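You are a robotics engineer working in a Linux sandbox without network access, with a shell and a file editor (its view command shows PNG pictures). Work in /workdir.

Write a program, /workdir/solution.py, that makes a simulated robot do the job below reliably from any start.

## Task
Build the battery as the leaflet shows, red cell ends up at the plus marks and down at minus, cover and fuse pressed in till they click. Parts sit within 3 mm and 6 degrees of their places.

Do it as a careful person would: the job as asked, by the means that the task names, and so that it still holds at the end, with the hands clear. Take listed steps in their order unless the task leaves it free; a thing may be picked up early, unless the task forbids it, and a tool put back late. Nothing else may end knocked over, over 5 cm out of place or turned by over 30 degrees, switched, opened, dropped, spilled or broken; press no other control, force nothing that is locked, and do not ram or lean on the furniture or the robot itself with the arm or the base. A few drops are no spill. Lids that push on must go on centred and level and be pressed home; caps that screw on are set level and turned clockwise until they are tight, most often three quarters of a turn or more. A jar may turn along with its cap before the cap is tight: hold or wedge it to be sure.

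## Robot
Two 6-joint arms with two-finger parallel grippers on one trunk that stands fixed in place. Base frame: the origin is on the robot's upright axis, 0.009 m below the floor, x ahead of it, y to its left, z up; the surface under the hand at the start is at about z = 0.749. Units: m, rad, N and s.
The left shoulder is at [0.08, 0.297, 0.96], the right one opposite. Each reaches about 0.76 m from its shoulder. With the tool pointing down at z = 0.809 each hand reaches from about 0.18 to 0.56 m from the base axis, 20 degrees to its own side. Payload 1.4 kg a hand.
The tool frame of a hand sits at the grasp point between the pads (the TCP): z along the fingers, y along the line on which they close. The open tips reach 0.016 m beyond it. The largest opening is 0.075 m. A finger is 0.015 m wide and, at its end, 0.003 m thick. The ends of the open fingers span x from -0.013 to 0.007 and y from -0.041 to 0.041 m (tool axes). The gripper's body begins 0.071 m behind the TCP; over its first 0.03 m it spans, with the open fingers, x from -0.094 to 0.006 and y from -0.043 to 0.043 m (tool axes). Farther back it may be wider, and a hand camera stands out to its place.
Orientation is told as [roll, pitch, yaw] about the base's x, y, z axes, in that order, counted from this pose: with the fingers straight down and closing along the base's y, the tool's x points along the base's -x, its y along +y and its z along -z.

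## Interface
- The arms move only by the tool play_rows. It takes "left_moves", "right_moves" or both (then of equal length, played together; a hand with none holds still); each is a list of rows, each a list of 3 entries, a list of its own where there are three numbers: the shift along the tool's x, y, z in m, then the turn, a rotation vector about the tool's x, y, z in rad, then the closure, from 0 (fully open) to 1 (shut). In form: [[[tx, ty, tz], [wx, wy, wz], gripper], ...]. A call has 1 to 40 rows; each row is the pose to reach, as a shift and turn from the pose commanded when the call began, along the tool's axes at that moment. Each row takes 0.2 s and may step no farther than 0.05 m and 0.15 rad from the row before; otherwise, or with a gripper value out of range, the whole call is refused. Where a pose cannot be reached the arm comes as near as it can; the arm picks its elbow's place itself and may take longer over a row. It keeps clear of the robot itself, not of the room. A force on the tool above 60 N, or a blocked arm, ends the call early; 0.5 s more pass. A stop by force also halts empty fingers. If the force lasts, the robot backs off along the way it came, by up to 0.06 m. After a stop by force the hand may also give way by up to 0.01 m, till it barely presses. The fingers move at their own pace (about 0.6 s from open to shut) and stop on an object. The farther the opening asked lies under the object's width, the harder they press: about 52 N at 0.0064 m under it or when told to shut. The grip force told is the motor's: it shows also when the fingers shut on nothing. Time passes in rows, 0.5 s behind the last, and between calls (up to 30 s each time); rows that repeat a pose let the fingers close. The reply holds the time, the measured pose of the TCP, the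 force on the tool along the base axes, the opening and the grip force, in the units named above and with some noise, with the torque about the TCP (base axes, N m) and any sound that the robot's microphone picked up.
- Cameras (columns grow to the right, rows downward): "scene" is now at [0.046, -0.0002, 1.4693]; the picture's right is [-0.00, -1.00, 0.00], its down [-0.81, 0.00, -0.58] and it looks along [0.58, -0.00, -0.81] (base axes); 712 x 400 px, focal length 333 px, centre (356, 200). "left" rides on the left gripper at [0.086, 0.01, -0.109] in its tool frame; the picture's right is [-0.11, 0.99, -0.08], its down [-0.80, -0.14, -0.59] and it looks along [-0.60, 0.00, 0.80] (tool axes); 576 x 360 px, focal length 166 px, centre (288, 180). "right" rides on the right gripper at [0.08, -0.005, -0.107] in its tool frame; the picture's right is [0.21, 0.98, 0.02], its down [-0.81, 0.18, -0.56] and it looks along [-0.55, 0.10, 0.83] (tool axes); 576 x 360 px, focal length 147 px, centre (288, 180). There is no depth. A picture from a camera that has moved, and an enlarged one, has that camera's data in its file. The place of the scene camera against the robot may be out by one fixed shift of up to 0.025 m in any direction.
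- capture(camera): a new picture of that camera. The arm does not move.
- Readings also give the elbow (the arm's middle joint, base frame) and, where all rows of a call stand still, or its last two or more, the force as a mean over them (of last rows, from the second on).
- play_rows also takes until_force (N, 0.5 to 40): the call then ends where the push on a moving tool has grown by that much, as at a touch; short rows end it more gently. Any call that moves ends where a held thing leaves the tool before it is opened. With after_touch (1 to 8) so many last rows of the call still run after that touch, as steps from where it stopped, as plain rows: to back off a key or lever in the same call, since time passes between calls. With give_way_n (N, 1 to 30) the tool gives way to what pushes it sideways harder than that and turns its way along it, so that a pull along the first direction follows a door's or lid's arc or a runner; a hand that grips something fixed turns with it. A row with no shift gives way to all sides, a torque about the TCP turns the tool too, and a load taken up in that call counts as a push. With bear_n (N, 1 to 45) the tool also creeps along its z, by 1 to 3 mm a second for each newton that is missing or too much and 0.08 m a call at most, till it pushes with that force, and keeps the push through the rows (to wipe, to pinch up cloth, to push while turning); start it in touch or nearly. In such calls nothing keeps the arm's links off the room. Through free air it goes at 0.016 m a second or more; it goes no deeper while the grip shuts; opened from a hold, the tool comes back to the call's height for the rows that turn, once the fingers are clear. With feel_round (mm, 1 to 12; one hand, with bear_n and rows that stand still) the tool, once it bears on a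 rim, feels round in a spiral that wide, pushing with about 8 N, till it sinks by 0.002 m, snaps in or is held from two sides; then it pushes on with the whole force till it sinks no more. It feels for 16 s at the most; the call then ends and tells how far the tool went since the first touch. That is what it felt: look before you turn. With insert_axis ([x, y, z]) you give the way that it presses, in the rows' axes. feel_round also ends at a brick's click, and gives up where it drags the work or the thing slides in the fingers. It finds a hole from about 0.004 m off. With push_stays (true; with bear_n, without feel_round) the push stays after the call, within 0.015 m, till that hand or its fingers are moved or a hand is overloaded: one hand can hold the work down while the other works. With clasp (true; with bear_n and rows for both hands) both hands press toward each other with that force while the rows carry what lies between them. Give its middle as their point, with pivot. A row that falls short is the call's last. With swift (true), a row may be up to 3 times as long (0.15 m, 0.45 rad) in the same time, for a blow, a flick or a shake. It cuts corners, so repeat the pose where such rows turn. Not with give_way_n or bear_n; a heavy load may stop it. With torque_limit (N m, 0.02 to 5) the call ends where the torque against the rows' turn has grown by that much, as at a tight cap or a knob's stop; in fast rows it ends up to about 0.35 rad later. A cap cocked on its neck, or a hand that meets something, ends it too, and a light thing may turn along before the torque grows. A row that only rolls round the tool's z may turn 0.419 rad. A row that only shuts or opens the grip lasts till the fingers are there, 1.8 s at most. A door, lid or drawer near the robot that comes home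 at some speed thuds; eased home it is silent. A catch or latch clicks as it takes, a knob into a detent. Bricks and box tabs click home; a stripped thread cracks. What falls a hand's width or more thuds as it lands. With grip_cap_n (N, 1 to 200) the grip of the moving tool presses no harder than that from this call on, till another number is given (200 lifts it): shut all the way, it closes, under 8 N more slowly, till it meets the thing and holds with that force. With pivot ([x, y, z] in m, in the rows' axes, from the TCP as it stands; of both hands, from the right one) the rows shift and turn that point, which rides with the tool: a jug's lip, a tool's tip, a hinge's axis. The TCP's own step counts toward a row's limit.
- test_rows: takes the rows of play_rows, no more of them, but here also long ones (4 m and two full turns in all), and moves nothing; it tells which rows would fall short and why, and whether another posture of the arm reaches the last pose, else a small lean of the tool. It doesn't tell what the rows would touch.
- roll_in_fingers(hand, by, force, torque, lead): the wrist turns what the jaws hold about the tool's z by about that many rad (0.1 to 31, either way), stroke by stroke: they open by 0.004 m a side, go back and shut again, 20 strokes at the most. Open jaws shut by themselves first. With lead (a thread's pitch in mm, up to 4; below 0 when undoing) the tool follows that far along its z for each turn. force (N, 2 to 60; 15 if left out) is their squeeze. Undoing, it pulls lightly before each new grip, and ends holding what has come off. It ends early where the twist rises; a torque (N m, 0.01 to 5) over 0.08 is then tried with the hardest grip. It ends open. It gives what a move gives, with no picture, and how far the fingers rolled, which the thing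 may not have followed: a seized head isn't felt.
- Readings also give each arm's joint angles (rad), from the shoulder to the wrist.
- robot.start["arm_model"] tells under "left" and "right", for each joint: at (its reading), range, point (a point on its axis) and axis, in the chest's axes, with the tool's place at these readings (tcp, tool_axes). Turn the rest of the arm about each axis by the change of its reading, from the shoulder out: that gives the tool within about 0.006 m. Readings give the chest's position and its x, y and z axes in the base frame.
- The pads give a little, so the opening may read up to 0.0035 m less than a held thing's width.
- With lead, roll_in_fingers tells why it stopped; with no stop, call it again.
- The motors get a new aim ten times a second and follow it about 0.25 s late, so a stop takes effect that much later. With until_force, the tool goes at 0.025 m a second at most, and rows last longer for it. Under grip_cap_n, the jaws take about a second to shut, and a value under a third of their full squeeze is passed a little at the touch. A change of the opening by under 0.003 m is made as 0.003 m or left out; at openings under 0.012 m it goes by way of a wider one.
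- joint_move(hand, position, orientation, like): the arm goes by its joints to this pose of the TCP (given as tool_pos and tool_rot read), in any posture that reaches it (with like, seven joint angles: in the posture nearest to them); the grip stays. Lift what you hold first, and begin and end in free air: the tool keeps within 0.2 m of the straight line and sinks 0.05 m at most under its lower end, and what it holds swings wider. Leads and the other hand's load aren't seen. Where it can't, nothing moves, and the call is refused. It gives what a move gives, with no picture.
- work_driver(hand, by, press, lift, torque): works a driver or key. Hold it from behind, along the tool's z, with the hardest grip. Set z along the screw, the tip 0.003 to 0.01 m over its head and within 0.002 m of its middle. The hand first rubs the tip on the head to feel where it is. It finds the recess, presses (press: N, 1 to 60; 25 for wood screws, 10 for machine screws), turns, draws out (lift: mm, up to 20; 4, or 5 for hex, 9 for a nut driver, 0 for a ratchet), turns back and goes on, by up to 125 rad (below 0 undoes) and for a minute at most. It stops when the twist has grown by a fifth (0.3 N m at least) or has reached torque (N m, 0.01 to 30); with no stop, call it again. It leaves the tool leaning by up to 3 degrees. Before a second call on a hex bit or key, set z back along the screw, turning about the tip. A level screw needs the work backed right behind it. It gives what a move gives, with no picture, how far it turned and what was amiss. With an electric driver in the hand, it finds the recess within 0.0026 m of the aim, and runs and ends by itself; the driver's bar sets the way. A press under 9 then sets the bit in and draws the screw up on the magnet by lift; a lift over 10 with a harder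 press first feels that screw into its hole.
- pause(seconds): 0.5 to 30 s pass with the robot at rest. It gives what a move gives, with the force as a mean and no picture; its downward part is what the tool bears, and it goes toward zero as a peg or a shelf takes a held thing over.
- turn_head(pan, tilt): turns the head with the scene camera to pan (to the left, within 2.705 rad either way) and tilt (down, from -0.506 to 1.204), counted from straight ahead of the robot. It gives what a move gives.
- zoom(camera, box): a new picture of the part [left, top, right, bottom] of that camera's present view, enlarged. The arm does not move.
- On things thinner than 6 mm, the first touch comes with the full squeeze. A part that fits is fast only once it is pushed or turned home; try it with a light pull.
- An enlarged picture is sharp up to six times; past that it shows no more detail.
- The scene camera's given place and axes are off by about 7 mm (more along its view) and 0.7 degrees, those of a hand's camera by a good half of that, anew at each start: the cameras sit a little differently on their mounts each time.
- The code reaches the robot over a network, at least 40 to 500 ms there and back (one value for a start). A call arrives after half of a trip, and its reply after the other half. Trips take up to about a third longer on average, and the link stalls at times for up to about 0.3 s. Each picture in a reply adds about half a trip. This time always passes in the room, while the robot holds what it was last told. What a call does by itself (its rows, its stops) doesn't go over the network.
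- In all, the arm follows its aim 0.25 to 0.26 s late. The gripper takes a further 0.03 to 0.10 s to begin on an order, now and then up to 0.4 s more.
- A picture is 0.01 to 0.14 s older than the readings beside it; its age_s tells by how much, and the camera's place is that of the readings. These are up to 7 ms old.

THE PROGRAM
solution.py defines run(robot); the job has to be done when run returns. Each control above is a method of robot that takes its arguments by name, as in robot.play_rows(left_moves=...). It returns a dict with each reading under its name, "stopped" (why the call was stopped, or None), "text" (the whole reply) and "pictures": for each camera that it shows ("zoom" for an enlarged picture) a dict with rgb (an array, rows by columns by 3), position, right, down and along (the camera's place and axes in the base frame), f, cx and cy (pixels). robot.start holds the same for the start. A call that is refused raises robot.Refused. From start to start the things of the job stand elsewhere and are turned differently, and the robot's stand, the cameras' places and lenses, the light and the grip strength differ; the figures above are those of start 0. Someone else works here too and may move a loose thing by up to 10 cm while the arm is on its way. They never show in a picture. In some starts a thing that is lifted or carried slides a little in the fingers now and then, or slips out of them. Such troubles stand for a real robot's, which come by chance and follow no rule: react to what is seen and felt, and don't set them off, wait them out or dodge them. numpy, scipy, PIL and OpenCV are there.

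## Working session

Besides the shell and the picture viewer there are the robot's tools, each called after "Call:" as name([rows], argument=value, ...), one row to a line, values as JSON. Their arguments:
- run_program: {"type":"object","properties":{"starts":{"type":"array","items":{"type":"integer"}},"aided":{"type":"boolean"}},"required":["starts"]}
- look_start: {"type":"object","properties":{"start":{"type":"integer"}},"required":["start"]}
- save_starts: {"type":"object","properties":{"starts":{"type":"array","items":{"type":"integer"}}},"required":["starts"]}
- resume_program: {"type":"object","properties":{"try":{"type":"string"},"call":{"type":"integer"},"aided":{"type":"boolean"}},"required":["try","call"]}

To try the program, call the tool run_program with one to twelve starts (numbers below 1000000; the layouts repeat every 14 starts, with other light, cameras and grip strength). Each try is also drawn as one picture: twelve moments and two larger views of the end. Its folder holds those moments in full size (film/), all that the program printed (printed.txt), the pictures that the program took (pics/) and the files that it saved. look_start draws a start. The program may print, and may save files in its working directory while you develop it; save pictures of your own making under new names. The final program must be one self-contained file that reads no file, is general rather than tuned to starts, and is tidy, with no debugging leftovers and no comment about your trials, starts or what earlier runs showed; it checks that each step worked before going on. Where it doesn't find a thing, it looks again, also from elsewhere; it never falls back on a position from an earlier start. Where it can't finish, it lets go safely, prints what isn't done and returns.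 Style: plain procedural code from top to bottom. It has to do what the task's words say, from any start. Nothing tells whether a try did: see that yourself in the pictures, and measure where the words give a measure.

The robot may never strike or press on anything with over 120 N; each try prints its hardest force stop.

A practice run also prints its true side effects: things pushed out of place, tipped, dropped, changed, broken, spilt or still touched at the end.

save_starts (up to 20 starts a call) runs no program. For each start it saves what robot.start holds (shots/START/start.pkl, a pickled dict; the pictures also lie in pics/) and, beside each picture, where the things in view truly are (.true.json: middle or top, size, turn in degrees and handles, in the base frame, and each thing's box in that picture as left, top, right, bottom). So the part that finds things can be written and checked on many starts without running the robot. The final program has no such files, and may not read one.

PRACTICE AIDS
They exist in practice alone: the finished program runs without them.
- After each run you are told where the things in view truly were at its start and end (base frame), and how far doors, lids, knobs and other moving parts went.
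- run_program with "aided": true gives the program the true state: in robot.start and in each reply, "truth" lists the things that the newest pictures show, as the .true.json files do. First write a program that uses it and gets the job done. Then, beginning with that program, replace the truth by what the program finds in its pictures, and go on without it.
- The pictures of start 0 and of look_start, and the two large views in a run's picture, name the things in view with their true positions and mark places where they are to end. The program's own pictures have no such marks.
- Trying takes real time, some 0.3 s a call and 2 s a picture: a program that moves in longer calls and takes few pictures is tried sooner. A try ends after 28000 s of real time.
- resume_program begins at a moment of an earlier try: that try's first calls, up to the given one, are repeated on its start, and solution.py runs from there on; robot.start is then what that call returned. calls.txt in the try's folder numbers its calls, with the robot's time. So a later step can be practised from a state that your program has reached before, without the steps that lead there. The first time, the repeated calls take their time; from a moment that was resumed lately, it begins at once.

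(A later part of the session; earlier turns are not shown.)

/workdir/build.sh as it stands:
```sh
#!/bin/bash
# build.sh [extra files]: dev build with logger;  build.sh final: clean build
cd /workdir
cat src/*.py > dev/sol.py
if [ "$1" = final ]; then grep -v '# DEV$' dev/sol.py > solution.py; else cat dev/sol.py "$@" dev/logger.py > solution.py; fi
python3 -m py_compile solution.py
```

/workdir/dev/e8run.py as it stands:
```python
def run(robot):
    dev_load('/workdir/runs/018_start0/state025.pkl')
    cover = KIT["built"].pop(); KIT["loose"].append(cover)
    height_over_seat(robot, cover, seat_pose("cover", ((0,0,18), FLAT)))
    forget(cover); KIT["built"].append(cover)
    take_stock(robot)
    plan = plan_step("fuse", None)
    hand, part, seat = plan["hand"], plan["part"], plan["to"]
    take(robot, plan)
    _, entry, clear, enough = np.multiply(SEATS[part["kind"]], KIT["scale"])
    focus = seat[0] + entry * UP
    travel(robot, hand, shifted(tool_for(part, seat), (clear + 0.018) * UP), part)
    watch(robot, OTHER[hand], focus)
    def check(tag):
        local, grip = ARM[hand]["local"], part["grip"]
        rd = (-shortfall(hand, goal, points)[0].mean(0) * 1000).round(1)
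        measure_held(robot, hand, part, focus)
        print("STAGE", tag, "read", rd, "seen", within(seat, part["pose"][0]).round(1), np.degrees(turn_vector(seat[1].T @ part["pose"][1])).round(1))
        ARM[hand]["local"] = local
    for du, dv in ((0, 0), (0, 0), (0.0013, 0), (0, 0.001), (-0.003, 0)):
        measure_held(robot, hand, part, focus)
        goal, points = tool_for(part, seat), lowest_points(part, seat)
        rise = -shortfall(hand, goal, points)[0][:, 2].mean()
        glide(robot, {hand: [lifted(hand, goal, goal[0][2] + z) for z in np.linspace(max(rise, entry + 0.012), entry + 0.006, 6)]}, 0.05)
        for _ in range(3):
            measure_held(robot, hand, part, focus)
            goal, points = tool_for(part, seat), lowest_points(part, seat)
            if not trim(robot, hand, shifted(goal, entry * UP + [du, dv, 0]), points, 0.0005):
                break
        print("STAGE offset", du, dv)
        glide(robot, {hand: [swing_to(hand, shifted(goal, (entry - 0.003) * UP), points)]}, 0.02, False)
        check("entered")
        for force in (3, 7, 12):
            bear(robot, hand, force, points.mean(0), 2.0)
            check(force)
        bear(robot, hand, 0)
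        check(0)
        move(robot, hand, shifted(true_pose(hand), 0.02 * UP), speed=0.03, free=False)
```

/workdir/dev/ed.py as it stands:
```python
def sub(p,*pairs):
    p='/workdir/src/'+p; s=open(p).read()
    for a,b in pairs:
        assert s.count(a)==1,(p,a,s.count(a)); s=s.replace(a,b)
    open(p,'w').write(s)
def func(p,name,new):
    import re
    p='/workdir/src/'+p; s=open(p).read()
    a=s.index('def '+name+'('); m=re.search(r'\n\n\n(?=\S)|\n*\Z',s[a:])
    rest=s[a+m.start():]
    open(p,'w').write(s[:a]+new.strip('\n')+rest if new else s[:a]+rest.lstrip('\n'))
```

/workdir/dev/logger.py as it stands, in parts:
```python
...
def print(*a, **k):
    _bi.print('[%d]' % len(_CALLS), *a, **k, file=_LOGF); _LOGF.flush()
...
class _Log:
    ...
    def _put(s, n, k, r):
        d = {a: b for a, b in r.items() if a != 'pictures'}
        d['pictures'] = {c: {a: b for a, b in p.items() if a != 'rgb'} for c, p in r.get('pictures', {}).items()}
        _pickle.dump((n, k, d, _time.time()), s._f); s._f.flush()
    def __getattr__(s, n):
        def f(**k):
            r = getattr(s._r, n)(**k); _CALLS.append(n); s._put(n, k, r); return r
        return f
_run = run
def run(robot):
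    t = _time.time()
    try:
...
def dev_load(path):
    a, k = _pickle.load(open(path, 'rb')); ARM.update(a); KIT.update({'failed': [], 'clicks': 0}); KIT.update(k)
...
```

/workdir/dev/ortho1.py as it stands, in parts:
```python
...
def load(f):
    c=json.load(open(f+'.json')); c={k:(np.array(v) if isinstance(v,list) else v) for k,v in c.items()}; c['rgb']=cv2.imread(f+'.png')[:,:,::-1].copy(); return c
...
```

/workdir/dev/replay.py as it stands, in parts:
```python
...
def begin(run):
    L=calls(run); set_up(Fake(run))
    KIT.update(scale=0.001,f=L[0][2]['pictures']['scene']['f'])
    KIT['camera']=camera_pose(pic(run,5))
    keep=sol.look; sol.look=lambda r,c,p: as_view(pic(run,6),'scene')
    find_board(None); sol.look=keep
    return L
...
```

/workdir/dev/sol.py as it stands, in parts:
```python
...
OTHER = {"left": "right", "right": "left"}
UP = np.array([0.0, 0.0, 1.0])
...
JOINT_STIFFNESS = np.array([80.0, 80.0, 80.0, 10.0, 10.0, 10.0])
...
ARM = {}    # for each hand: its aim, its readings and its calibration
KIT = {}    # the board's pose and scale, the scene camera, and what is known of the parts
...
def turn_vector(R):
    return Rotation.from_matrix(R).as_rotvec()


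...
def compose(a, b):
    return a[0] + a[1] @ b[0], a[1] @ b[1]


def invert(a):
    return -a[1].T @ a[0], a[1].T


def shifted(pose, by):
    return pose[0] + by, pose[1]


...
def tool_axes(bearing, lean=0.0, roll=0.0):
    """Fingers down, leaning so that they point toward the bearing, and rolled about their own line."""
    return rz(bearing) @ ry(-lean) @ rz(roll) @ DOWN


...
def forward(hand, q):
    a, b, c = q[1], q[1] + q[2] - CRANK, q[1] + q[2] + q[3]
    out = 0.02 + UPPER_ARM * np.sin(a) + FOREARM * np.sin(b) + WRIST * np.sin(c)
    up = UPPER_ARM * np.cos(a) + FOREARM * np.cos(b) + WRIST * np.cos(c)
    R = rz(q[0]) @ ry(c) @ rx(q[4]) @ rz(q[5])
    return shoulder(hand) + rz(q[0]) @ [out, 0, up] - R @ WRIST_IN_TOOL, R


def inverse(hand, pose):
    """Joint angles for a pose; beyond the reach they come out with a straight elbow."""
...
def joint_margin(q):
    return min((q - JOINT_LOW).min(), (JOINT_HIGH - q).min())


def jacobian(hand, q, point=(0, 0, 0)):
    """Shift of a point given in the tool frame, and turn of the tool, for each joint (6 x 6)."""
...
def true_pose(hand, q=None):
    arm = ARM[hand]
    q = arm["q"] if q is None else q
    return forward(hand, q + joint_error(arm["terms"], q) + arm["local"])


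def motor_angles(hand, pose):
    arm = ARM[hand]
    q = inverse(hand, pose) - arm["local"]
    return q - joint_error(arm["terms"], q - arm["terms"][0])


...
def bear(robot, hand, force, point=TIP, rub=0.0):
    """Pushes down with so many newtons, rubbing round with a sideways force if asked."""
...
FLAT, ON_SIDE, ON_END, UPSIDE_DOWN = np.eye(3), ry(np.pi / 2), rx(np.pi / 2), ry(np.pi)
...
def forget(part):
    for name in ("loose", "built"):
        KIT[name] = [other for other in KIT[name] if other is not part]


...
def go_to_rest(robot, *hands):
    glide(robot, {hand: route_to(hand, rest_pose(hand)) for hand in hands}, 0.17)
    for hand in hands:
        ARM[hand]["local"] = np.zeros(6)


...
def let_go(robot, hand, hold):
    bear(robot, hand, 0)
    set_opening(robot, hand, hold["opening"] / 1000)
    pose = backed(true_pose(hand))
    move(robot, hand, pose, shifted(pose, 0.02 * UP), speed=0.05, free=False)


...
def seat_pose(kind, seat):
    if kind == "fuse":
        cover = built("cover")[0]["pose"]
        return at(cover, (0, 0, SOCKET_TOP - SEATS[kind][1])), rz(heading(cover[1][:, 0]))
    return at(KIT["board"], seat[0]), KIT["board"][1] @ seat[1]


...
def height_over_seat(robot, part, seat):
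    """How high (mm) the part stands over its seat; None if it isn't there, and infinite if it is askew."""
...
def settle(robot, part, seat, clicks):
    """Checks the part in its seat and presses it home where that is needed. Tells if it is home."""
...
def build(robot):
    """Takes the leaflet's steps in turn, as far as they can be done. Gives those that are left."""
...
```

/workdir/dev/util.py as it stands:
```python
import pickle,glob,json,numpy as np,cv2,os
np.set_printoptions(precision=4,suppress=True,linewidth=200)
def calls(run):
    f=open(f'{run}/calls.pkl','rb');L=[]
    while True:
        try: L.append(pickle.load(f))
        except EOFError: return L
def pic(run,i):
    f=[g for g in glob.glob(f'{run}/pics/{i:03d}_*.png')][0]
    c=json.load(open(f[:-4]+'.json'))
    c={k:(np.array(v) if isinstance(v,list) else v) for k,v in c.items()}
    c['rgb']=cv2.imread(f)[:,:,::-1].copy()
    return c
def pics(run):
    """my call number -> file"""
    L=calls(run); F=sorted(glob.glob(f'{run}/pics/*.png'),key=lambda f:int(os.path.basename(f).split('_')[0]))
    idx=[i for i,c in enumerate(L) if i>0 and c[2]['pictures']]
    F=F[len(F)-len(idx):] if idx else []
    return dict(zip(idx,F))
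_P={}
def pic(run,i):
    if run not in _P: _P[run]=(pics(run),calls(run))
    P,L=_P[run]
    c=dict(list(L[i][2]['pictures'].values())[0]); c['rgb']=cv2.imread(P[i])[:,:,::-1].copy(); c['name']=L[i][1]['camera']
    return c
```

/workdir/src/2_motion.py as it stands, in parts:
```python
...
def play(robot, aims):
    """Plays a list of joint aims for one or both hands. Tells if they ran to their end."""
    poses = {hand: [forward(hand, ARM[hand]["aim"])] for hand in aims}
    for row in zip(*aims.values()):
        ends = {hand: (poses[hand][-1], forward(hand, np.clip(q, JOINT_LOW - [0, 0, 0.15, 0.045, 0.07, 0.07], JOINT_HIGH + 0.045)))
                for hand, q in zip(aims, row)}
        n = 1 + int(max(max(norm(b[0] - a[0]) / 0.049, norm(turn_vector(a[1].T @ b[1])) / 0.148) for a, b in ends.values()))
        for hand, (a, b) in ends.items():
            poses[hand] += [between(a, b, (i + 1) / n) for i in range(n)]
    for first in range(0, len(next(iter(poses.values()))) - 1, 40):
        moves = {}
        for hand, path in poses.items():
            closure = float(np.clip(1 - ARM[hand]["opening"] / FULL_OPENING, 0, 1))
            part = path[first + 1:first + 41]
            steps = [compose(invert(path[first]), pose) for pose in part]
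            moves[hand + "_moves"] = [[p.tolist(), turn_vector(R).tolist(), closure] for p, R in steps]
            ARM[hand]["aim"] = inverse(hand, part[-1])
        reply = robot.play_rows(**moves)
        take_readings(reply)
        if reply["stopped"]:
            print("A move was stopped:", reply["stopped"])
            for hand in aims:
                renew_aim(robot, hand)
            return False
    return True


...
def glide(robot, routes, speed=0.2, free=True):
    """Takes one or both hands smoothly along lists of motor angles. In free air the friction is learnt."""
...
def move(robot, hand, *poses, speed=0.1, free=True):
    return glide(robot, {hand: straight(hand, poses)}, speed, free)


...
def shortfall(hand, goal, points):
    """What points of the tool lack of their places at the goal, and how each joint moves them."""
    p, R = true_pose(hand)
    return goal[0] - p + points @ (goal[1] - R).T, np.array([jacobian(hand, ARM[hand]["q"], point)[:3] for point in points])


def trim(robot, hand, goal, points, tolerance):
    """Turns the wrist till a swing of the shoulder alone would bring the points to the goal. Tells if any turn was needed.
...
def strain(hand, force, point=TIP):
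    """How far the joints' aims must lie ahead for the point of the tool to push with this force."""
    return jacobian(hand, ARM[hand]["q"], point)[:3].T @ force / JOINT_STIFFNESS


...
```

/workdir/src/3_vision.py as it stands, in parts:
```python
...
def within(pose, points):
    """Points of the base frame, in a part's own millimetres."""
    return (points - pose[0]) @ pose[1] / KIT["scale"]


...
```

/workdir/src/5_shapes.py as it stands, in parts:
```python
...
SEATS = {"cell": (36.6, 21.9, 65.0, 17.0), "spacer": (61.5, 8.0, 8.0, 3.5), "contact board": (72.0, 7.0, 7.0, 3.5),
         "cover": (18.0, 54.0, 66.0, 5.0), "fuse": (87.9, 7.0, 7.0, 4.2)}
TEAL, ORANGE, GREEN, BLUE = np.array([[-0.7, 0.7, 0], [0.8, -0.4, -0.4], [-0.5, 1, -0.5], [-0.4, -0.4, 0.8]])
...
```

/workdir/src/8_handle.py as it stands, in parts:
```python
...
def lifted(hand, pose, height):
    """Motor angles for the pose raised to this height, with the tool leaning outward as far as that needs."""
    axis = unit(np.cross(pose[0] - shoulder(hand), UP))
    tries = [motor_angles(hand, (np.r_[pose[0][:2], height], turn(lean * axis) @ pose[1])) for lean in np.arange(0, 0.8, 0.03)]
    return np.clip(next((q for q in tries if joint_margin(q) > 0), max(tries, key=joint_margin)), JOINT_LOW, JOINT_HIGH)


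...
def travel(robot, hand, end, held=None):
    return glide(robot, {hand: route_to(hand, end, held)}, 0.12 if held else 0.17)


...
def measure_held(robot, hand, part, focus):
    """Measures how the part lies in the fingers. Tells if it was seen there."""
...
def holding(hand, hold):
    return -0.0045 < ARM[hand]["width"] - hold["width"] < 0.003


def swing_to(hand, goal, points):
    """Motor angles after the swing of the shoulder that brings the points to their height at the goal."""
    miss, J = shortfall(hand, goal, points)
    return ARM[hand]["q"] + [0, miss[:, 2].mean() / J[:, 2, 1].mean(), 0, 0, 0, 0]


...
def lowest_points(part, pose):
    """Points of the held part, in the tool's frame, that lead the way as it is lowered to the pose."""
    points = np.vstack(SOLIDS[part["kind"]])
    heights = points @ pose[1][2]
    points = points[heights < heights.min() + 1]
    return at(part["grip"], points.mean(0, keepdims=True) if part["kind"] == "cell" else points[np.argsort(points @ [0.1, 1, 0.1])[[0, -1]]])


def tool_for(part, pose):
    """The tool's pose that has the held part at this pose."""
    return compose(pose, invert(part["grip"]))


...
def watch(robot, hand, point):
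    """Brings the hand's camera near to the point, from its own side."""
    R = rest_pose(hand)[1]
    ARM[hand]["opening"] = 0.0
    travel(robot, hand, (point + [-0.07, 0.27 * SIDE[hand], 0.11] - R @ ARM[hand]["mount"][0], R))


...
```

View /workdir/a.png

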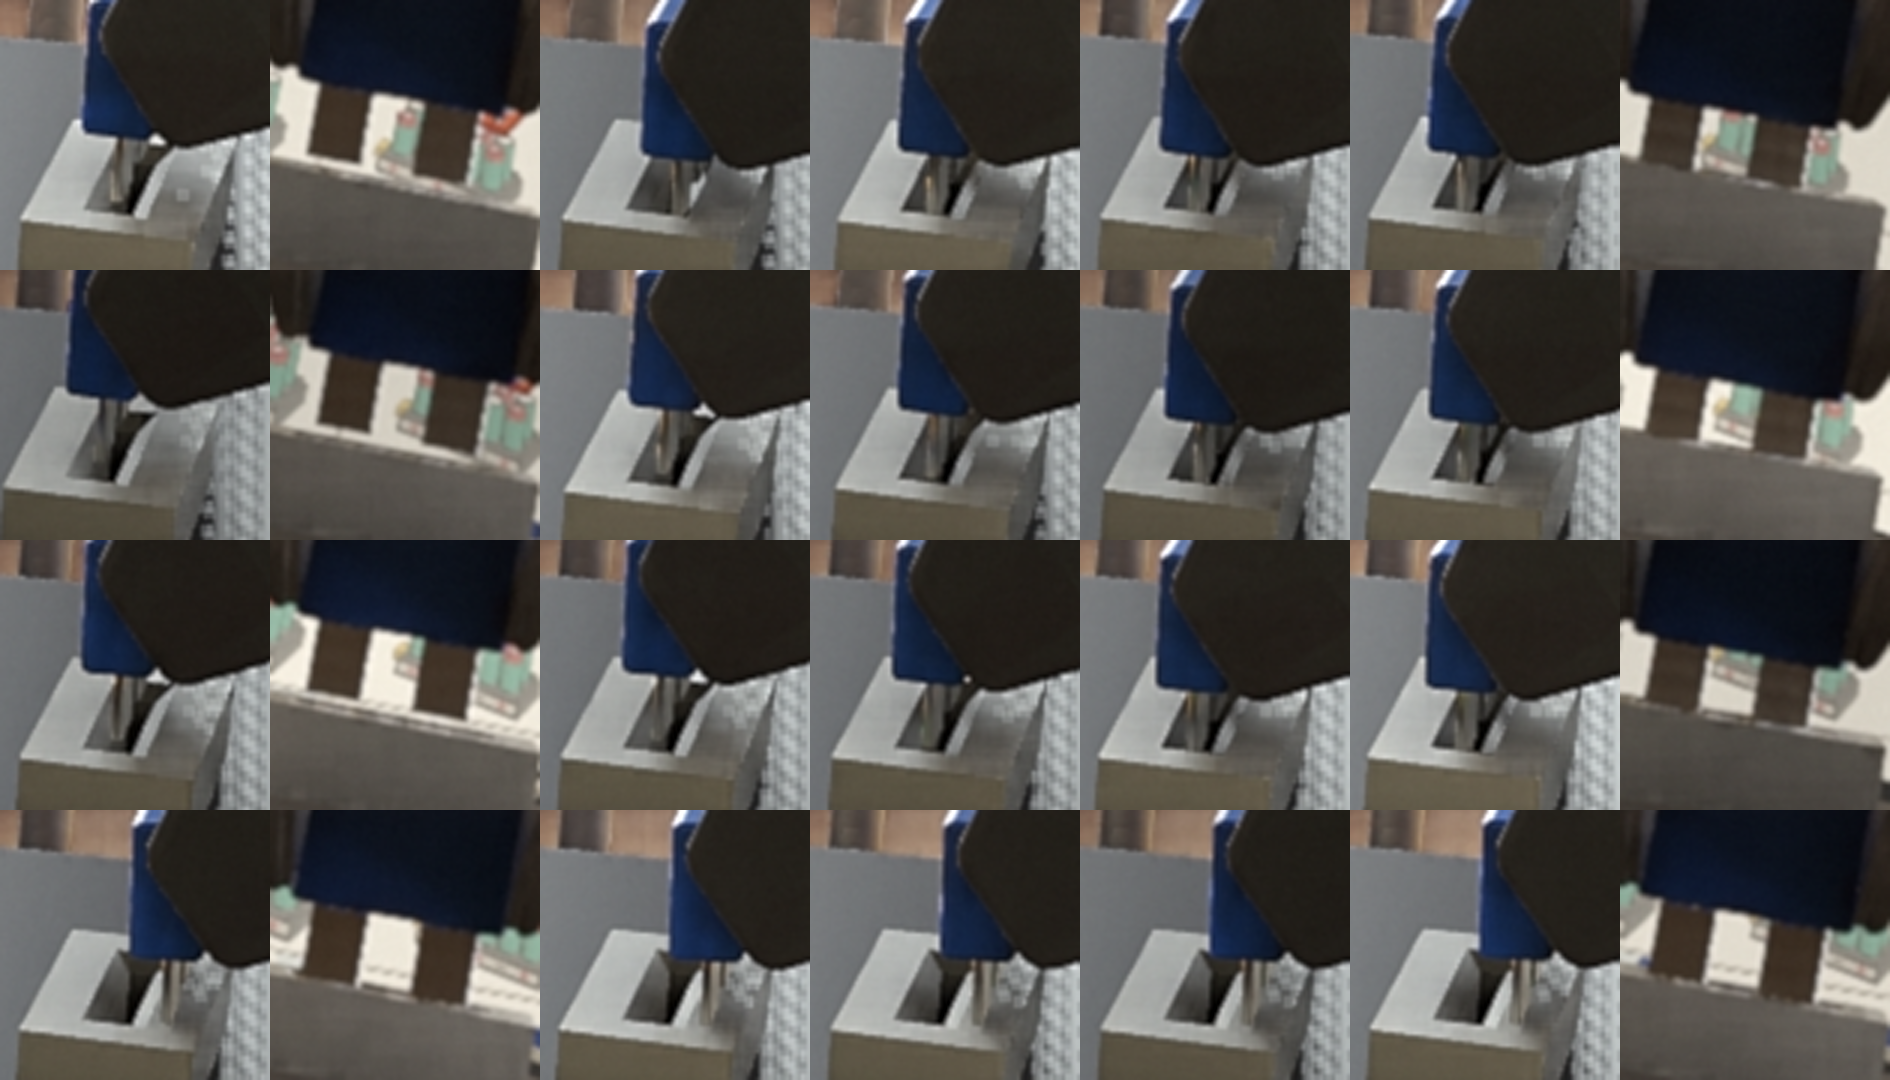

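```bash
cd /workdir && python3 - <<'E'
s=open('dev/e8run.py').read()
s=s.replace("((0, 0), (0, 0), (0.0013, 0), (0, 0.001), (-0.003, 0))","((0, -0.0007),)")
a=s.index("        for force in (3, 7, 12):")
s=s[:a]+'''        for force in (4, 8, 12, 16, 20, 25, 30, 35, 40):
            bear(robot, hand, force, points.mean(0), 2.0)
            print("STAGE force", force, ARM[hand]["force"], KIT["clicks"], ARM[hand]["width"], ARM[hand]["q"])
            if force > 10:
                bear(robot, hand, 0)
                check(force)
            if KIT["clicks"] > 0: break
        let_go(robot, hand, plan["grasp"])
        go_to_rest(robot, OTHER[hand]); go_to_rest(robot, hand)
        print("STAGE", settle(robot, part, seat, 0))
'''
s=s.replace("    cover = KIT[\"built\"].pop()","    KIT['clicks']=0; cover = KIT[\"built\"].pop()")
open('dev/e8run.py','w').write(s)
E
./build.sh dev/e8run.py
```

```text
(no output)
```

Call:
resume_program(try="018_start0", call=690)

```text
start 0: the program ran to its end; ended at 1238 s after 86 calls; force stops 0; side effects: pack board was pushed out of place; picture: runs/021_start0/film.png
truly, at the start (base frame, m): battery cell middle [0.455, 0.061, 0.795], turned -118.0 degrees; battery cell middle [0.459, 0.144, 0.795], turned 114.0 degrees; battery cell middle [0.44, 0.176, 0.795], turned 150.0 degrees; battery cell middle [0.445, 0.28, 0.795], turned -72.0 degrees; battery cell middle [0.497, 0.063, 0.795], turned 76.0 degrees; battery cell middle [0.485, 0.19, 0.795], turned 96.0 degrees; battery cell middle [0.496, 0.226, 0.795], turned -162.0 degrees; battery cell middle [0.558, 0.103, 0.795], turned 46.0 degrees; battery cell middle [0.53, 0.146, 0.795], turned -35.0 degrees; battery cell middle [0.579, 0.21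, 0.795], turned -20.0 degrees; cell spacer middle [0.608, -0.187, 0.779], turned 86.0 degrees; contact board middle [0.688, -0.174, 0.776], turned 103.0 degrees; battery cover middle [0.673, 0.205, 0.802], turned 95.0 degrees; blade fuse middle [0.501, -0.153, 0.764], turned -149.0 degrees; blue t-shirt middle [0.507, 0.489, 0.781], its own corners (two of the hem, then the upper outer ends) [[0.431, 0.472, 0.751], [0.501, 0.491, 0.751], [0.57, 0.395, 0.75], [0.444, 0.557, 0.75]], the middle of its top edge [0.594, 0.475, 0.754], 20% lying open; battery base middle [0.593, 0.003, 0.775], turned -83.0 degrees
truly, at the end (base frame, m): battery cover middle [0.404, -0.023, 0.821], turned 97.0 degrees; blade fuse middle [0.606, 0.341, 0.752], turned 46.0 degrees; blue t-shirt middle [0.507, 0.489, 0.781], its own corners (two of the hem, then the upper outer ends) [[0.431, 0.472, 0.751], [0.501, 0.491, 0.751], [0.57, 0.395, 0.75], [0.444, 0.557, 0.75]], the middle of its top edge [0.594, 0.475, 0.754], 20% lying open; battery base middle [0.403, -0.018, 0.775], turned -83.0 degrees; battery kit board middle [0.404, -0.023, 0.774], turned -83.0 degrees
real s 224 cpu 9
```

```bash
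cd /workdir && grep  "STAGE\|Trace\|Error\|fit\|press\|SEATED" runs/021_start0/log.txt | cut -c1-145 | awk '/fit/{f=$6" "$7" "$8" "$9; next}{print $0, f; f=""}'
```

```text
[3] SEATED cover [-1.   0.5  0.2] 1.1 l218/268 l221/221 r236/268 r224/227
[37] STAGE offset 0 -0.0007 l25/45 l163/198 r47/71 r128/167
[41] STAGE entered read [ 0.2 -0.8  7.6] seen [ 0.1 -0.4  7.7] [-0.6  1.5 -0.8] l38/45 l152/188 r44/65 r116/168
[42] STAGE force 4 [0.7 0.3 1.2] 0 0.0187 [ 0.8883  0.2645  2.2549 -0.2564  0.6398  0.4406] 
[43] STAGE force 8 [1.4 0.1 5.2] 0 0.0187 [ 0.8882  0.2651  2.2575 -0.2547  0.6316  0.4495] 
[44] STAGE force 12 [ 0.9  0.9 10.1] 0 0.0187 [ 0.8876  0.2671  2.2551 -0.2414  0.6278  0.4576] 
[48] STAGE 12 read [-0.7  0.4  5.9] seen [0.2 0.8 5.8] [ 0.6  2.1 -0.2] l27/32 l147/182 r39/54 r114/155
[49] STAGE force 16 [ 0.4  0.3 13.1] 0 0.0187 [ 0.8862  0.2674  2.2595 -0.2438  0.6246  0.4682] 
[53] STAGE 16 read [ 0.1 -0.1  5.5] seen [0.2 1.1 5.5] [ 1.2  2.4 -0.4] l25/32 l149/181 r40/60 r115/156
[54] STAGE force 20 [-0.2 -3.2 17.6] 0 0.0187 [ 0.8884  0.2705  2.2583 -0.241   0.6256  0.4796] 
[58] STAGE 20 read [-0.9  1.5  5.5] seen [0.2 1.1 5.3] [ 1.9  2.7 -0.7] l30/33 l145/181 r45/60 r120/155
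[59] STAGE force 25 [ 0.8 -1.4 16.8] 0 0.0187 [ 0.887   0.2695  2.2584 -0.2393  0.628   0.5017] 
[63] STAGE 25 read [10.  14.7 30.7] seen [12.8 13.1 30.4] [ 7.2 -1.3 -2. ] l33/43 l166/199 r55/71 r136/170
[64] STAGE force 30 [ 0.6 -2.  17.4] 0 0.0187 [ 0.8881  0.2461  2.2778 -0.2419  0.6094  0.5084] 
[68] STAGE 30 read [13.8 22.9 61.5] seen [16.4 20.4 61.1] [12.4 -6.  -1.5] l0/0 l166/199 r0/0 r125/164
[69] STAGE force 35 [ 1.9 -0.1 12.3] 0 0.0187 [ 0.8904  0.2191  2.328  -0.2326  0.6079  0.5105] 
[73] STAGE 35 read [14.6 22.5 94.4] seen [18.  20.6 95. ] [ 16.9 -12.3  -1.7] l0/0 l166/199 r0/0 r98/134
[74] STAGE force 40 [0.1 0.7 1.2] 0 0.0187 [ 0.8963  0.214   2.4379 -0.11    0.6205  0.4928] 
[78] STAGE 40 read [-0.9 -3.6 64.5] seen [-1.2 -1.6 66.1] [12.4 -9.4 -2.7] l0/0 l164/199 r0/0 r129/157
[86] STAGE False l17/67 l194/239 r0/0 r0/0
```

```bash
cd /workdir && cat > dev/x.py <<'E'
from replay import *
L=calls('runs/021_start0')
for n in (54,59,60,64):
    d=L[n][2]
    print(n,[ (k,v) for k,v in d.items() if k not in ('text','pictures') and not k.startswith(('left','right','chest','head'))])
    print([l for l in d['text'].split('\n') if not l.startswith(('left','right','chest','head'))])
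import glob,collections,re
C=collections.Counter()
for r in glob.glob('runs/0[012]*'):
    try: L=calls(r)
    except: continue
    for c in L[1:]:
        for l in c[2].get('text','').split('\n'):
            if not l.startswith(('left_','right_','chest','head','clock')): C[re.sub(r'[-\d.]+','#',l)[:170]]+=1
for k,v in C.most_common(40): print(v,k)
E
python3 dev/x.py
```

```text
54 [('stopped', None), ('clock', 1199.8)]
['clock: 1199.8']
59 [('stopped', None), ('clock', 1205.2)]
['clock: 1205.2']
60 [('stopped', None), ('clock', 1207.6)]
['clock: 1207.6']
64 [('stopped', None), ('clock', 1211.3)]
['clock: 1211.3']
1920 right joints allow a turn about the tool's z of: [#, #]
1592 # times; it has an f, cx and cy of its own
1172 left joints allow a turn about the tool's z of: [#, #]
342 the right forearm leant on something, up to # N
117 stops so far: #
28 taken
14 hardest press of base, trunk or arm so far: # N
8 right hand out of reach, approached as far as the arm can: row # (row #: the arm would meet the robot's body; short by # m and # rad)
3 left hand out of reach, approached as far as the arm can: row # (row #: joint # at its end (# is at the shoulder); short by # m and # rad)
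2 heard: snap
2 right hand out of reach, approached as far as the arm can: row # (row #: joint # at its end (# is at the shoulder); short by # m and # rad)
1 heard: thud, thud
1 stopped in row # (right hand): the arm was blocked; the commanded pose is now the measured one
```

```bash
cd /workdir && cat > dev/x.py <<'E'
from replay import *
import glob,collections,re
for r in sorted(glob.glob('runs/0[012]*')):
    try: L=calls(r)
    except: continue
    seen=set()
    for n,c in enumerate(L):
        for l in c[2].get('text','').split('\n'):
            if re.search('leant|hardest|out of reach|stopped in|thud',l) and l not in seen:
                seen.add(l); print(r,n,c[0],l[:190], c[2].get('right_joint angles'))
L=calls('runs/021_start0')
print(L[59][2]['text'])
E
python3 dev/x.py
```

```text
runs/005_start6 13 play_rows left hand out of reach, approached as far as the arm can: row 5 (row 5: joint 4 at its end (1 is at the shoulder); short by 0.001 m and 0.07 rad) [-0.565, 0.042, 0.0, 1.744, 1.377, 1.566, -0.562]
runs/005_start6 21 play_rows left hand out of reach, approached as far as the arm can: row 5 (row 5: joint 4 at its end (1 is at the shoulder); short by 0.002 m and 0.052 rad) [-0.565, 0.042, 0.0, 1.744, 1.377, 1.566, -0.562]
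runs/005_start6 33 play_rows left hand out of reach, approached as far as the arm can: row 16 (row 16: joint 4 at its end (1 is at the shoulder); short by 0.003 m and 0.07 rad) [-0.565, 0.042, 0.0, 1.744, 1.377, 1.566, -0.562]
runs/013_start0 551 play_rows the right forearm leant on something, up to 8 N [0.862, 0.869, 0.0, 1.616, 1.218, 2.049, -0.707]
runs/013_start0 554 play_rows the right forearm leant on something, up to 22 N [0.86, 0.866, 0.0, 1.651, 1.136, 2.059, -0.738]
runs/013_start0 556 play_rows the right forearm leant on something, up to 11 N [0.864, 0.86, 0.0, 1.649, 1.14, 2.068, -0.737]
runs/013_start0 557 play_rows the right forearm leant on something, up to 10 N [0.862, 0.86, 0.0, 1.649, 1.14, 2.073, -0.737]
runs/013_start0 558 play_rows the right forearm leant on something, up to 9 N [0.862, 0.86, 0.0, 1.649, 1.14, 2.073, -0.737]
runs/013_start0 562 play_rows the right forearm leant on something, up to 25 N [0.862, 0.876, 0.0, 1.635, 1.169, 2.073, -0.738]
runs/013_start0 563 play_rows the right forearm leant on something, up to 24 N [0.862, 0.876, 0.0, 1.635, 1.171, 2.073, -0.738]
runs/013_start0 581 play_rows the right forearm leant on something, up to 12 N [0.857, 0.862, 0.0, 1.639, 1.173, 2.063, -0.721]
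runs/013_start0 587 play_rows the right forearm leant on something, up to 26 N [0.859, 0.887, 0.0, 1.62, 1.215, 2.065, -0.723]
runs/013_start0 601 play_rows the right forearm leant on something, up to 5 N [0.834, 0.834, 0.0, 1.66, 1.147, 1.998, -0.737]
runs/013_start0 604 play_rows the right forearm leant on something, up to 19 N [0.831, 0.819, 0.0, 1.714, 1.033, 2.016, -0.78]
runs/013_start0 613 play_rows the right forearm leant on something, up to 18 N [0.833, 0.822, 0.0, 1.707, 1.047, 2.009, -0.78]
runs/013_start0 701 play_rows the right forearm leant on something, up to 7 N [0.833, 0.838, 0.0, 1.651, 1.166, 1.997, -0.735]
runs/013_start0 704 play_rows the right forearm leant on something, up to 21 N [0.829, 0.826, 0.0, 1.7, 1.063, 2.018, -0.78]
runs/013_start0 713 play_rows the right forearm leant on something, up to 20 N [0.831, 0.827, 0.0, 1.698, 1.068, 2.014, -0.778]
runs/013_start0 726 play_rows the right forearm leant on something, up to 6 N [0.834, 0.836, 0.0, 1.658, 1.15, 2.005, -0.744]
runs/013_start0 764 play_rows the right forearm leant on something, up to 23 N [0.829, 0.829, 0.0, 1.679, 1.103, 2.007, -0.773]
runs/013_start0 901 play_rows the right forearm leant on something, up to 13 N [0.853, 0.885, 0.0, 1.571, 1.264, 2.047, -0.705]
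runs/013_start0 904 play_rows the right forearm leant on something, up to 29 N [0.85, 0.881, 0.0, 1.588, 1.218, 2.059, -0.723]
runs/013_start0 976 play_rows stopped in row 24 (right hand): the arm was blocked; the commanded pose is now the measured one [0.824, 0.848, 0.0, 1.613, 1.197, 1.995, -0.744]
runs/013_start0 998 play_rows the right forearm leant on something, up to 28 N [0.826, 0.85, 0.0, 1.639, 1.138, 1.998, -0.775]
runs/013_start0 999 play_rows the right forearm leant on something, up to 27 N [0.826, 0.85, 0.0, 1.639, 1.138, 1.998, -0.777]
runs/013_start0 1020 play_rows the right forearm leant on something, up to 4 N [0.801, 0.803, 0.0, 1.721, 0.974, 1.946, -0.831]
runs/013_start0 1023 play_rows the right forearm leant on something, up to 14 N [0.801, 0.806, 0.0, 1.719, 0.97, 1.946, -0.831]
runs/013_start0 1040 play_rows the right forearm leant on something, up to 17 N [0.801, 0.803, 0.0, 1.731, 0.958, 1.951, -0.836]
runs/013_start0 1159 play_rows the right forearm leant on something, up to 31 N [0.843, 0.888, 0.0, 1.56, 1.204, 2.053, -0.73]
runs/013_start0 1159 play_rows hardest press of base, trunk or arm so far: 31 N [0.843, 0.888, 0.0, 1.56, 1.204, 2.053, -0.73]
runs/013_start0 1167 play_rows the right forearm leant on something, up to 32 N [0.841, 0.904, 0.0, 1.538, 1.253, 2.032, -0.73]
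runs/013_start0 1167 play_rows hardest press of base, trunk or arm so far: 32 N [0.841, 0.904, 0.0, 1.538, 1.253, 2.032, -0.73]
runs/014_start0 106 play_rows right hand out of reach, approached as far as the arm can: row 15 (row 15: the arm would meet the robot's body; short by 0.003 m and 0.087 rad) [0.703, 0.379, 0.0, 2.321, 0.22, 1.88, 0.398]
runs/014_start0 108 play_rows right hand out of reach, approached as far as the arm can: row 11 (row 11: the arm would meet the robot's body; short by 0.003 m and 0.07 rad) [0.677, 0.408, 0.0, 2.274, 0.29, 1.845, 0.209]
runs/014_start0 110 play_rows right hand out of reach, approached as far as the arm can: row 31 (row 31: the arm would meet the robot's body; short by 0.002 m and 0.052 rad) [0.668, 0.41, 0.0, 2.278, 0.291, 1.845, 0.166]
runs/021_start0 54 play_rows right hand out of reach, approached as far as the arm can: row 7 (row 7: the arm would meet the robot's body; short by 0.006 m and 0.017 rad) [0.888, 0.271, 0.0, 2.258, -0.241, 2.196, 0.48]
runs/021_start0 59 play_rows right hand out of reach, approached as far as the arm can: row 7 (row 7: the arm would meet the robot's body; short by 0.016 m and 0.052 rad) [0.887, 0.271, 0.0, 2.258, -0.239, 2.199, 0.501]
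runs/021_start0 69 play_rows right hand out of reach, approached as far as the arm can: row 7 (row 7: the arm would meet the robot's body; short by 0.013 m and 0.052 rad) [0.89, 0.218, 0.0, 2.328, -0.234, 2.178, 0.51]
runs/021_start0 74 play_rows right hand out of reach, approached as far as the arm can: row 7 (row 7: the arm would meet the robot's body; short by 0.01 m and 0.035 rad) [0.897, 0.216, 0.0, 2.435, -0.106, 2.192, 0.496]
runs/021_start0 80 play_rows heard: thud, thud [0.916, -0.058, 0.0, 2.466, -1.059, 2.323, 0.431]
runs/021_start0 81 play_rows right hand out of reach, approached as far as the arm can: row 4 (row 4: joint 4 at its end (1 is at the shoulder); short by 0.019 m and 0.087 rad) [0.951, -0.178, 0.0, 2.56, -1.494, 2.361, 0.333]
runs/021_start0 83 play_rows right hand out of reach, approached as far as the arm can: row 1 (row 1: joint 4 at its end (1 is at the shoulder); short by 0.02 m and 0.105 rad) [0.951, -0.183, 0.0, 2.566, -1.511, 2.361, 0.33]
clock: 1205.2
left_tool_pos: [0.4422, 0.1549, 0.9404]
left_tool_rot: [0.017, -0.655, -0.672]
left_wrist_force: [0.1, 0.2, 1.0]
left_torque: [-0.02, 0.05, -0.06]
left_width: 0.0
left_gripper_force: 38.8
left_joint angles: [0.312, 0.141, 0.0, 1.918, 0.454, 1.372, -0.29]
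left_elbow: [0.115, 0.282, 1.221]
right_tool_pos: [0.3888, -0.0241, 0.8743]
right_tool_rot: [0.044, -1.009, 0.068]
right_wrist_force: [0.8, -1.4, 16.8]
right_torque: [0.02, -0.32, 0.0]
right_width: 0.0187
right_gripper_force: 51.8
right_joint angles: [0.887, 0.271, 0.0, 2.258, -0.239, 2.199, 0.501]
right_elbow: [0.117, -0.2302, 1.2141]
right hand out of reach, approached as far as the arm can: row 7 (row 7: the arm would meet the robot's body; short by 0.016 m and 0.052 rad)
right joints allow a turn about the tool's z of: [0.0, -2.793]
chest position: [-0.0, 0.0001, 0.9601]
chest axes: [[1.0, 0.0, 0.0002], [0.0, 1.0, 0.0], [-0.0002, 0.0, 1.0]]
head pan, tilt: [-0.099, 1.002]
```

```bash
cd /workdir
python3 - <<'E'
import sys; sys.path.insert(0,'dev')
from ed import *
sub('2_motion.py',('''        if reply["stopped"]:
            print("A move was stopped:", reply["stopped"])''','''        if reply["stopped"] or "out of reach" in reply["text"]:
            print("A move was stopped:", reply["stopped"] or "out of reach")'''),
('''    return jacobian(hand, ARM[hand]["q"], point)[:3].T @ force / JOINT_STIFFNESS''','''    return jacobian(hand, inverse(hand, true_pose(hand)), point)[:3].T @ force / JOINT_STIFFNESS'''))
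func('8_handle.py','insert','''
def lower_in(robot, plan, goal, points):
    """Lowers the held part from the mouth of its seat, rubbing it round if it sticks. Tells if it is in far enough."""
    hand, enough = plan["hand"], SEATS[plan["part"]["kind"]][3] * KIT["scale"]
    move(robot, hand, shifted(goal, (plan["drop"] if plan["drop"] > 0.004 else -0.004) * UP), speed=0.03, free=False)
    for force in (0, 3, 6):
        if force:
            bear(robot, hand, force, points.mean(0), 1.5)
        left = -shortfall(hand, goal, points)[0][:, 2].mean()
        print("lowered", force, (shortfall(hand, goal, points)[0].mean(0) * 1000).round(1), plan["drop"])  # DEV
        if left < min(enough, plan["drop"] + 0.003):
            break
    return left < enough


def wedge_in(robot, plan, goal, points):
    """Works the blades of the held fuse down the funnel of its socket. Tells if the cameras show them there."""
    hand, part, seat = plan["hand"], plan["part"], plan["to"]
    for force, rub in ((4, 0), (8, 2), (12, 3), (16, 3), (0, 0)):
        bear(robot, hand, force, points.mean(0), rub)
    seen = measure_held(robot, hand, part, seat[0] + 0.007 * UP)
    u, v, z = within(seat, part["pose"][0])
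    print("wedged", seen, np.round([u, v, z], 1), np.degrees(turn_vector(seat[1].T @ part["pose"][1])).round(1))  # DEV
    return seen and abs(u) < 1.0 and abs(v) < 2.2 and z < SEATS["fuse"][3]


def insert(robot, plan):
    """Brings the held part over its seat and puts it in. Tells if it went in."""
    hand, part, seat = plan["hand"], plan["part"], plan["to"]
    _, entry, clear, _ = np.multiply(SEATS[part["kind"]], KIT["scale"])
    focus, fine = seat[0] + entry * UP, part["kind"] == "fuse"
    if not travel(robot, hand, shifted(tool_for(part, seat), (clear + 0.018) * UP), part) or not holding(hand, plan["grasp"]):
        return False
    if fine:
        watch(robot, OTHER[hand], focus)
    for attempt in range(3):
        if not measure_held(robot, hand, part, focus):
            return False
        goal, points = tool_for(part, seat), lowest_points(part, seat)
        rise = -shortfall(hand, goal, points)[0][:, 2].mean()
        route = [lifted(hand, goal, goal[0][2] + z) for z in np.linspace(max(rise, entry + 0.012), entry + 0.006, 6)]
        if not glide(robot, {hand: route}, 0.05) or not holding(hand, plan["grasp"]):
            return False
        for _ in range(3 if fine or attempt else 1):
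            measure_held(robot, hand, part, focus)
            goal, points = tool_for(part, seat), lowest_points(part, seat)
            if not trim(robot, hand, shifted(goal, entry * UP), points, 0.0005):
                break
        glide(robot, {hand: [swing_to(hand, shifted(goal, (entry - 0.003) * UP), points)]}, 0.02, False)
        print("entering", (shortfall(hand, shifted(goal, entry * UP), points)[0].mean(0) * 1000).round(1))  # DEV
        if (wedge_in if fine else lower_in)(robot, plan, goal, points):
            return True
        print("The", part["kind"], "did not go in.")
        rise = -shortfall(hand, goal, points)[0][:, 2].mean()
        move(robot, hand, shifted(true_pose(hand), (0.014 + max(entry - rise, 0)) * UP), speed=0.04, free=False)
    return False
''')
sub('5_shapes.py',('(87.9, 7.0, 7.0, 4.2)','(87.9, 7.0, 7.0, 6.4)'))
s=open('dev/logger.py').read()
s=s.replace("_CALLS.append(n); s._put(n, k, r); return r","""_CALLS.append(n); s._put(n, k, r)
            for l in r.get('text', '').split('\\n'):
                if n != 'test_rows' and any(w in l for w in ('leant', 'out of reach', 'heard', 'left the', 'slip')): print('TEXT', l[:150])
            return r""")
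open('dev/logger.py','w').write(s)
E
cat > dev/e9run.py <<'E'

def run(robot):
    dev_load('/workdir/runs/018_start0/state025.pkl')
    KIT['clicks']=0; cover = KIT["built"].pop(); KIT["loose"].append(cover)
    height_over_seat(robot, cover, seat_pose("cover", ((0,0,18), FLAT)))
    forget(cover); KIT["built"].append(cover)
    print(build(robot))
    rng=np.random.default_rng(0); out=[]
    hand='right'
    glide(robot, {hand:[motor_angles(hand,(np.array([0.36,-0.25,0.93]),tool_axes(0,0.2)))]})
    now=forward(hand,ARM[hand]['aim'])
    while len(out)<250:
        R=tool_axes(rng.uniform(-3.1,3.1),rng.uniform(0,1.1),rng.uniform(-3.1,3.1))
        p=np.array([0.40,rng.uniform(-0.45,0.15),rng.uniform(0.72,1.0)])
        if joint_margin(inverse(hand,(p,R)))<0.05 or joint_margin(inverse(hand,(p-[0.15,0,0],R)))<0: continue
        poses=[(p-[0.008*k,0,0],R) for k in range(40)]
        rows=[compose(invert(now),x) for x in poses]
        r=robot.test_rows(right_moves=[[a.tolist(),turn_vector(b).tolist(),0.5] for a,b in rows])
        out.append((poses,r['text']))
    _pickle.dump(out,open('probe.pkl','wb'))
E
./build.sh dev/e9run.py
```

```text
(no output)
```

Call:
resume_program(try="018_start0", call=690)

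```text
start 0: the program ran to its end; ended at 1325 s after 361 calls; force stops 0; side effects: pack board was pushed out of place; picture: runs/022_start0/film.png
truly, at the start (base frame, m): battery cell middle [0.455, 0.061, 0.795], turned -118.0 degrees; battery cell middle [0.459, 0.144, 0.795], turned 114.0 degrees; battery cell middle [0.44, 0.176, 0.795], turned 150.0 degrees; battery cell middle [0.445, 0.28, 0.795], turned -72.0 degrees; battery cell middle [0.497, 0.063, 0.795], turned 76.0 degrees; battery cell middle [0.485, 0.19, 0.795], turned 96.0 degrees; battery cell middle [0.496, 0.226, 0.795], turned -162.0 degrees; battery cell middle [0.558, 0.103, 0.795], turned 46.0 degrees; battery cell middle [0.53, 0.146, 0.795], turned -35.0 degrees; battery cell middle [0.579, 0.21, 0.795], turned -20.0 degrees; cell spacer middle [0.608, -0.187, 0.779], turned 86.0 degrees; contact board middle [0.688, -0.174, 0.776], turned 103.0 degrees; battery cover middle [0.673, 0.205, 0.802], turned 95.0 degrees; blade fuse middle [0.501, -0.153, 0.764], turned -149.0 degrees; blue t-shirt middle [0.507, 0.489, 0.781], its own corners (two of the hem, then the upper outer ends) [[0.431, 0.472, 0.751], [0.501, 0.491, 0.751], [0.57, 0.395, 0.75], [0.444, 0.557, 0.75]], the middle of its top edge [0.594, 0.475, 0.754], 20% lying open; battery base middle [0.593, 0.003, 0.775], turned -83.0 degrees
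truly, at the end (base frame, m): battery cover middle [0.404, -0.023, 0.821], turned 97.0 degrees; blade fuse middle [0.404, -0.02, 0.867], turned 97.0 degrees; battery base middle [0.403, -0.018, 0.775], turned -83.0 degrees; blue t-shirt middle [0.507, 0.489, 0.781], its own corners (two of the hem, then the upper outer ends) [[0.431, 0.472, 0.751], [0.501, 0.491, 0.751], [0.57, 0.395, 0.75], [0.444, 0.557, 0.75]], the middle of its top edge [0.594, 0.475, 0.754], 20% lying open; battery kit board middle [0.404, -0.023, 0.774], turned -83.0 degrees; folded blue t-shirt middle [0.614, -0.471, 0.801], turned -83.0 degrees; folded blue t-shirt middle [0.615, -0.47, 0.78], turned -82.0 degrees; folded blue t-shirt middle [0.62, -0.477, 0.759], turned -85.0 degrees
real s 275 cpu 19
```

```bash
cd /workdir && grep -v "glide\|trim\|slid" runs/022_start0/log.txt | cut -c1-125; python3 -c "
import pickle
o=pickle.load(open('runs/022_start0/probe.pkl','rb'))
for p,t in o[:3]: print(t[:500],'\n')"
```

```text
[3] fit cover s224/238 s134/134 l218/268 l221/221 r236/268 r224/227 moved [-1.1  0.5  0.2] [0.1 1.1 0.2] [-3.  3.  7. -7. -8.
[3] SEATED cover [-1.   0.5  0.2] 1.1
[4] STATE 13
[7] PLAN fuse right 5.4 True 0.003 1 0.02 [-108. -246.    2.] [ 0.  0. 88.]
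[10] guesses [0.55 0.18]
[10] fit fuse s61/75 s30/30 r50/74 r7/9 moved [-0.6 -0.3  0.4] [-0.9 -0.   0.2] [-1. -6. -6. 11.  6. -1.]
[15] at grasp [ 0.8  0.2 -3.9]
[16] gripped 0.0187 0.0195 [ 1.  -0.4 -3.4]
[22] fit fuse s0/0 s33/47 l29/45 l166/198 r51/66 r144/170 moved [0.5 0.1 0.2] [-0.4 -3.1  0.3] grip change [ 1.   0.  -1.2] [
[26] fit fuse s0/0 s35/48 l28/43 l161/197 r53/66 r142/172 moved [-0.6 -0.1 -0.1] [ 0.   2.1 -0.2] grip change [ 0.4 -0.  -0.5
[31] fit fuse s0/0 s38/49 l27/43 l163/200 r45/71 r148/169 moved [-0.1  0.2 -0. ] [-0.1 -0.   0.6] grip change [ 0.   0.2 -0. 
[35] fit fuse s0/0 s38/49 l25/43 l165/200 r41/66 r135/166 moved [0.1 0.1 0. ] [-0.3 -0.2  0.4] grip change [-0.1  0.   0.1] [
[36] entering [-0.3  0.5  0.1]
[44] fit fuse s0/0 s39/50 l27/31 l143/176 r45/57 r124/160 moved [-0.2 -0.1 -0. ] [ 0.3  1.2 -0.5] grip change [ 0.1 -0.1 -0.2
[44] wedged True [0.1 0.2 5.2] [ 0.6  3.4 -0.5]
[45] let go True 0.0187
[52] fit fuse s42/50 s184/235 l44/52 l188/229 r48/55 r254/290 moved [ 0.  -0.2  5.3] [ 0.9  4.2 -0.6] [-2.  3.  1. -3. -5. -3
[52] SEATED fuse [ 0.  -0.2  5.1] 4.3
[55] fit fuse s47/50 s167/204 r45/50 r151/185 moved [-0.8 -0.1  0.6] [0.4 3.  0.1] [-1. -0. -2.  1.  1. -5.]
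[60] press 5 [ 0.5  0.7 -0.1] [-3.3 -2.5  2.1]
[61] press 10 [0.8 0.4 0.7] [-1.8 -1.   5.9]
[62] press 15 [0.8 0.8 1. ] [-0.4  0.7 11.1]
[63] press 20 [2.8 1.9 2.5] [-1.2  0.6 18.8]
[64] press 25 [4.3 0.7 4.4] [-1.   0.4 22. ]
[65] pressed 30 0 -0.9961946980917455
[71] fit fuse s16/44 s185/235 l34/47 l207/251 r20/51 r247/290 moved [0.3 1.9 2.8] [-5.7  1.2  2.9] [-2.  1.  2. -1. -6. -3.]
[71] guesses [0.55 0.53 0.49 0.32]
[71] fit fuse s36/50 s182/231 l43/46 l203/250 r55/66 r252/293 moved [-0.1 -0.1  4.7] [-19.2   2.9   1. ] [-1.  1.  2. -3. -6.
[71] SEATED fuse [-0.1 -0.1  4.5] 19.3
[71] The fuse is not in its seat.
[71] STATE 13
[84] STATE 13
[97] STATE 13
[110] [('fuse', ((0, 0, 87.9), array([[1., 0., 0.],
       [0., 1., 0.],
       [0., 0., 1.]])))]
every row is in reach 

every row is in reach 

right hand would fall short: row 27, 28, 29, 30, 31, 32, 33, 34, 35, 36, 37, 38, 39, 40 (row 27: joint 6 at its end (1 is at the shoulder); short by 0.005 m and 0.0 rad; no clear posture reaches the last pose from here) 
```

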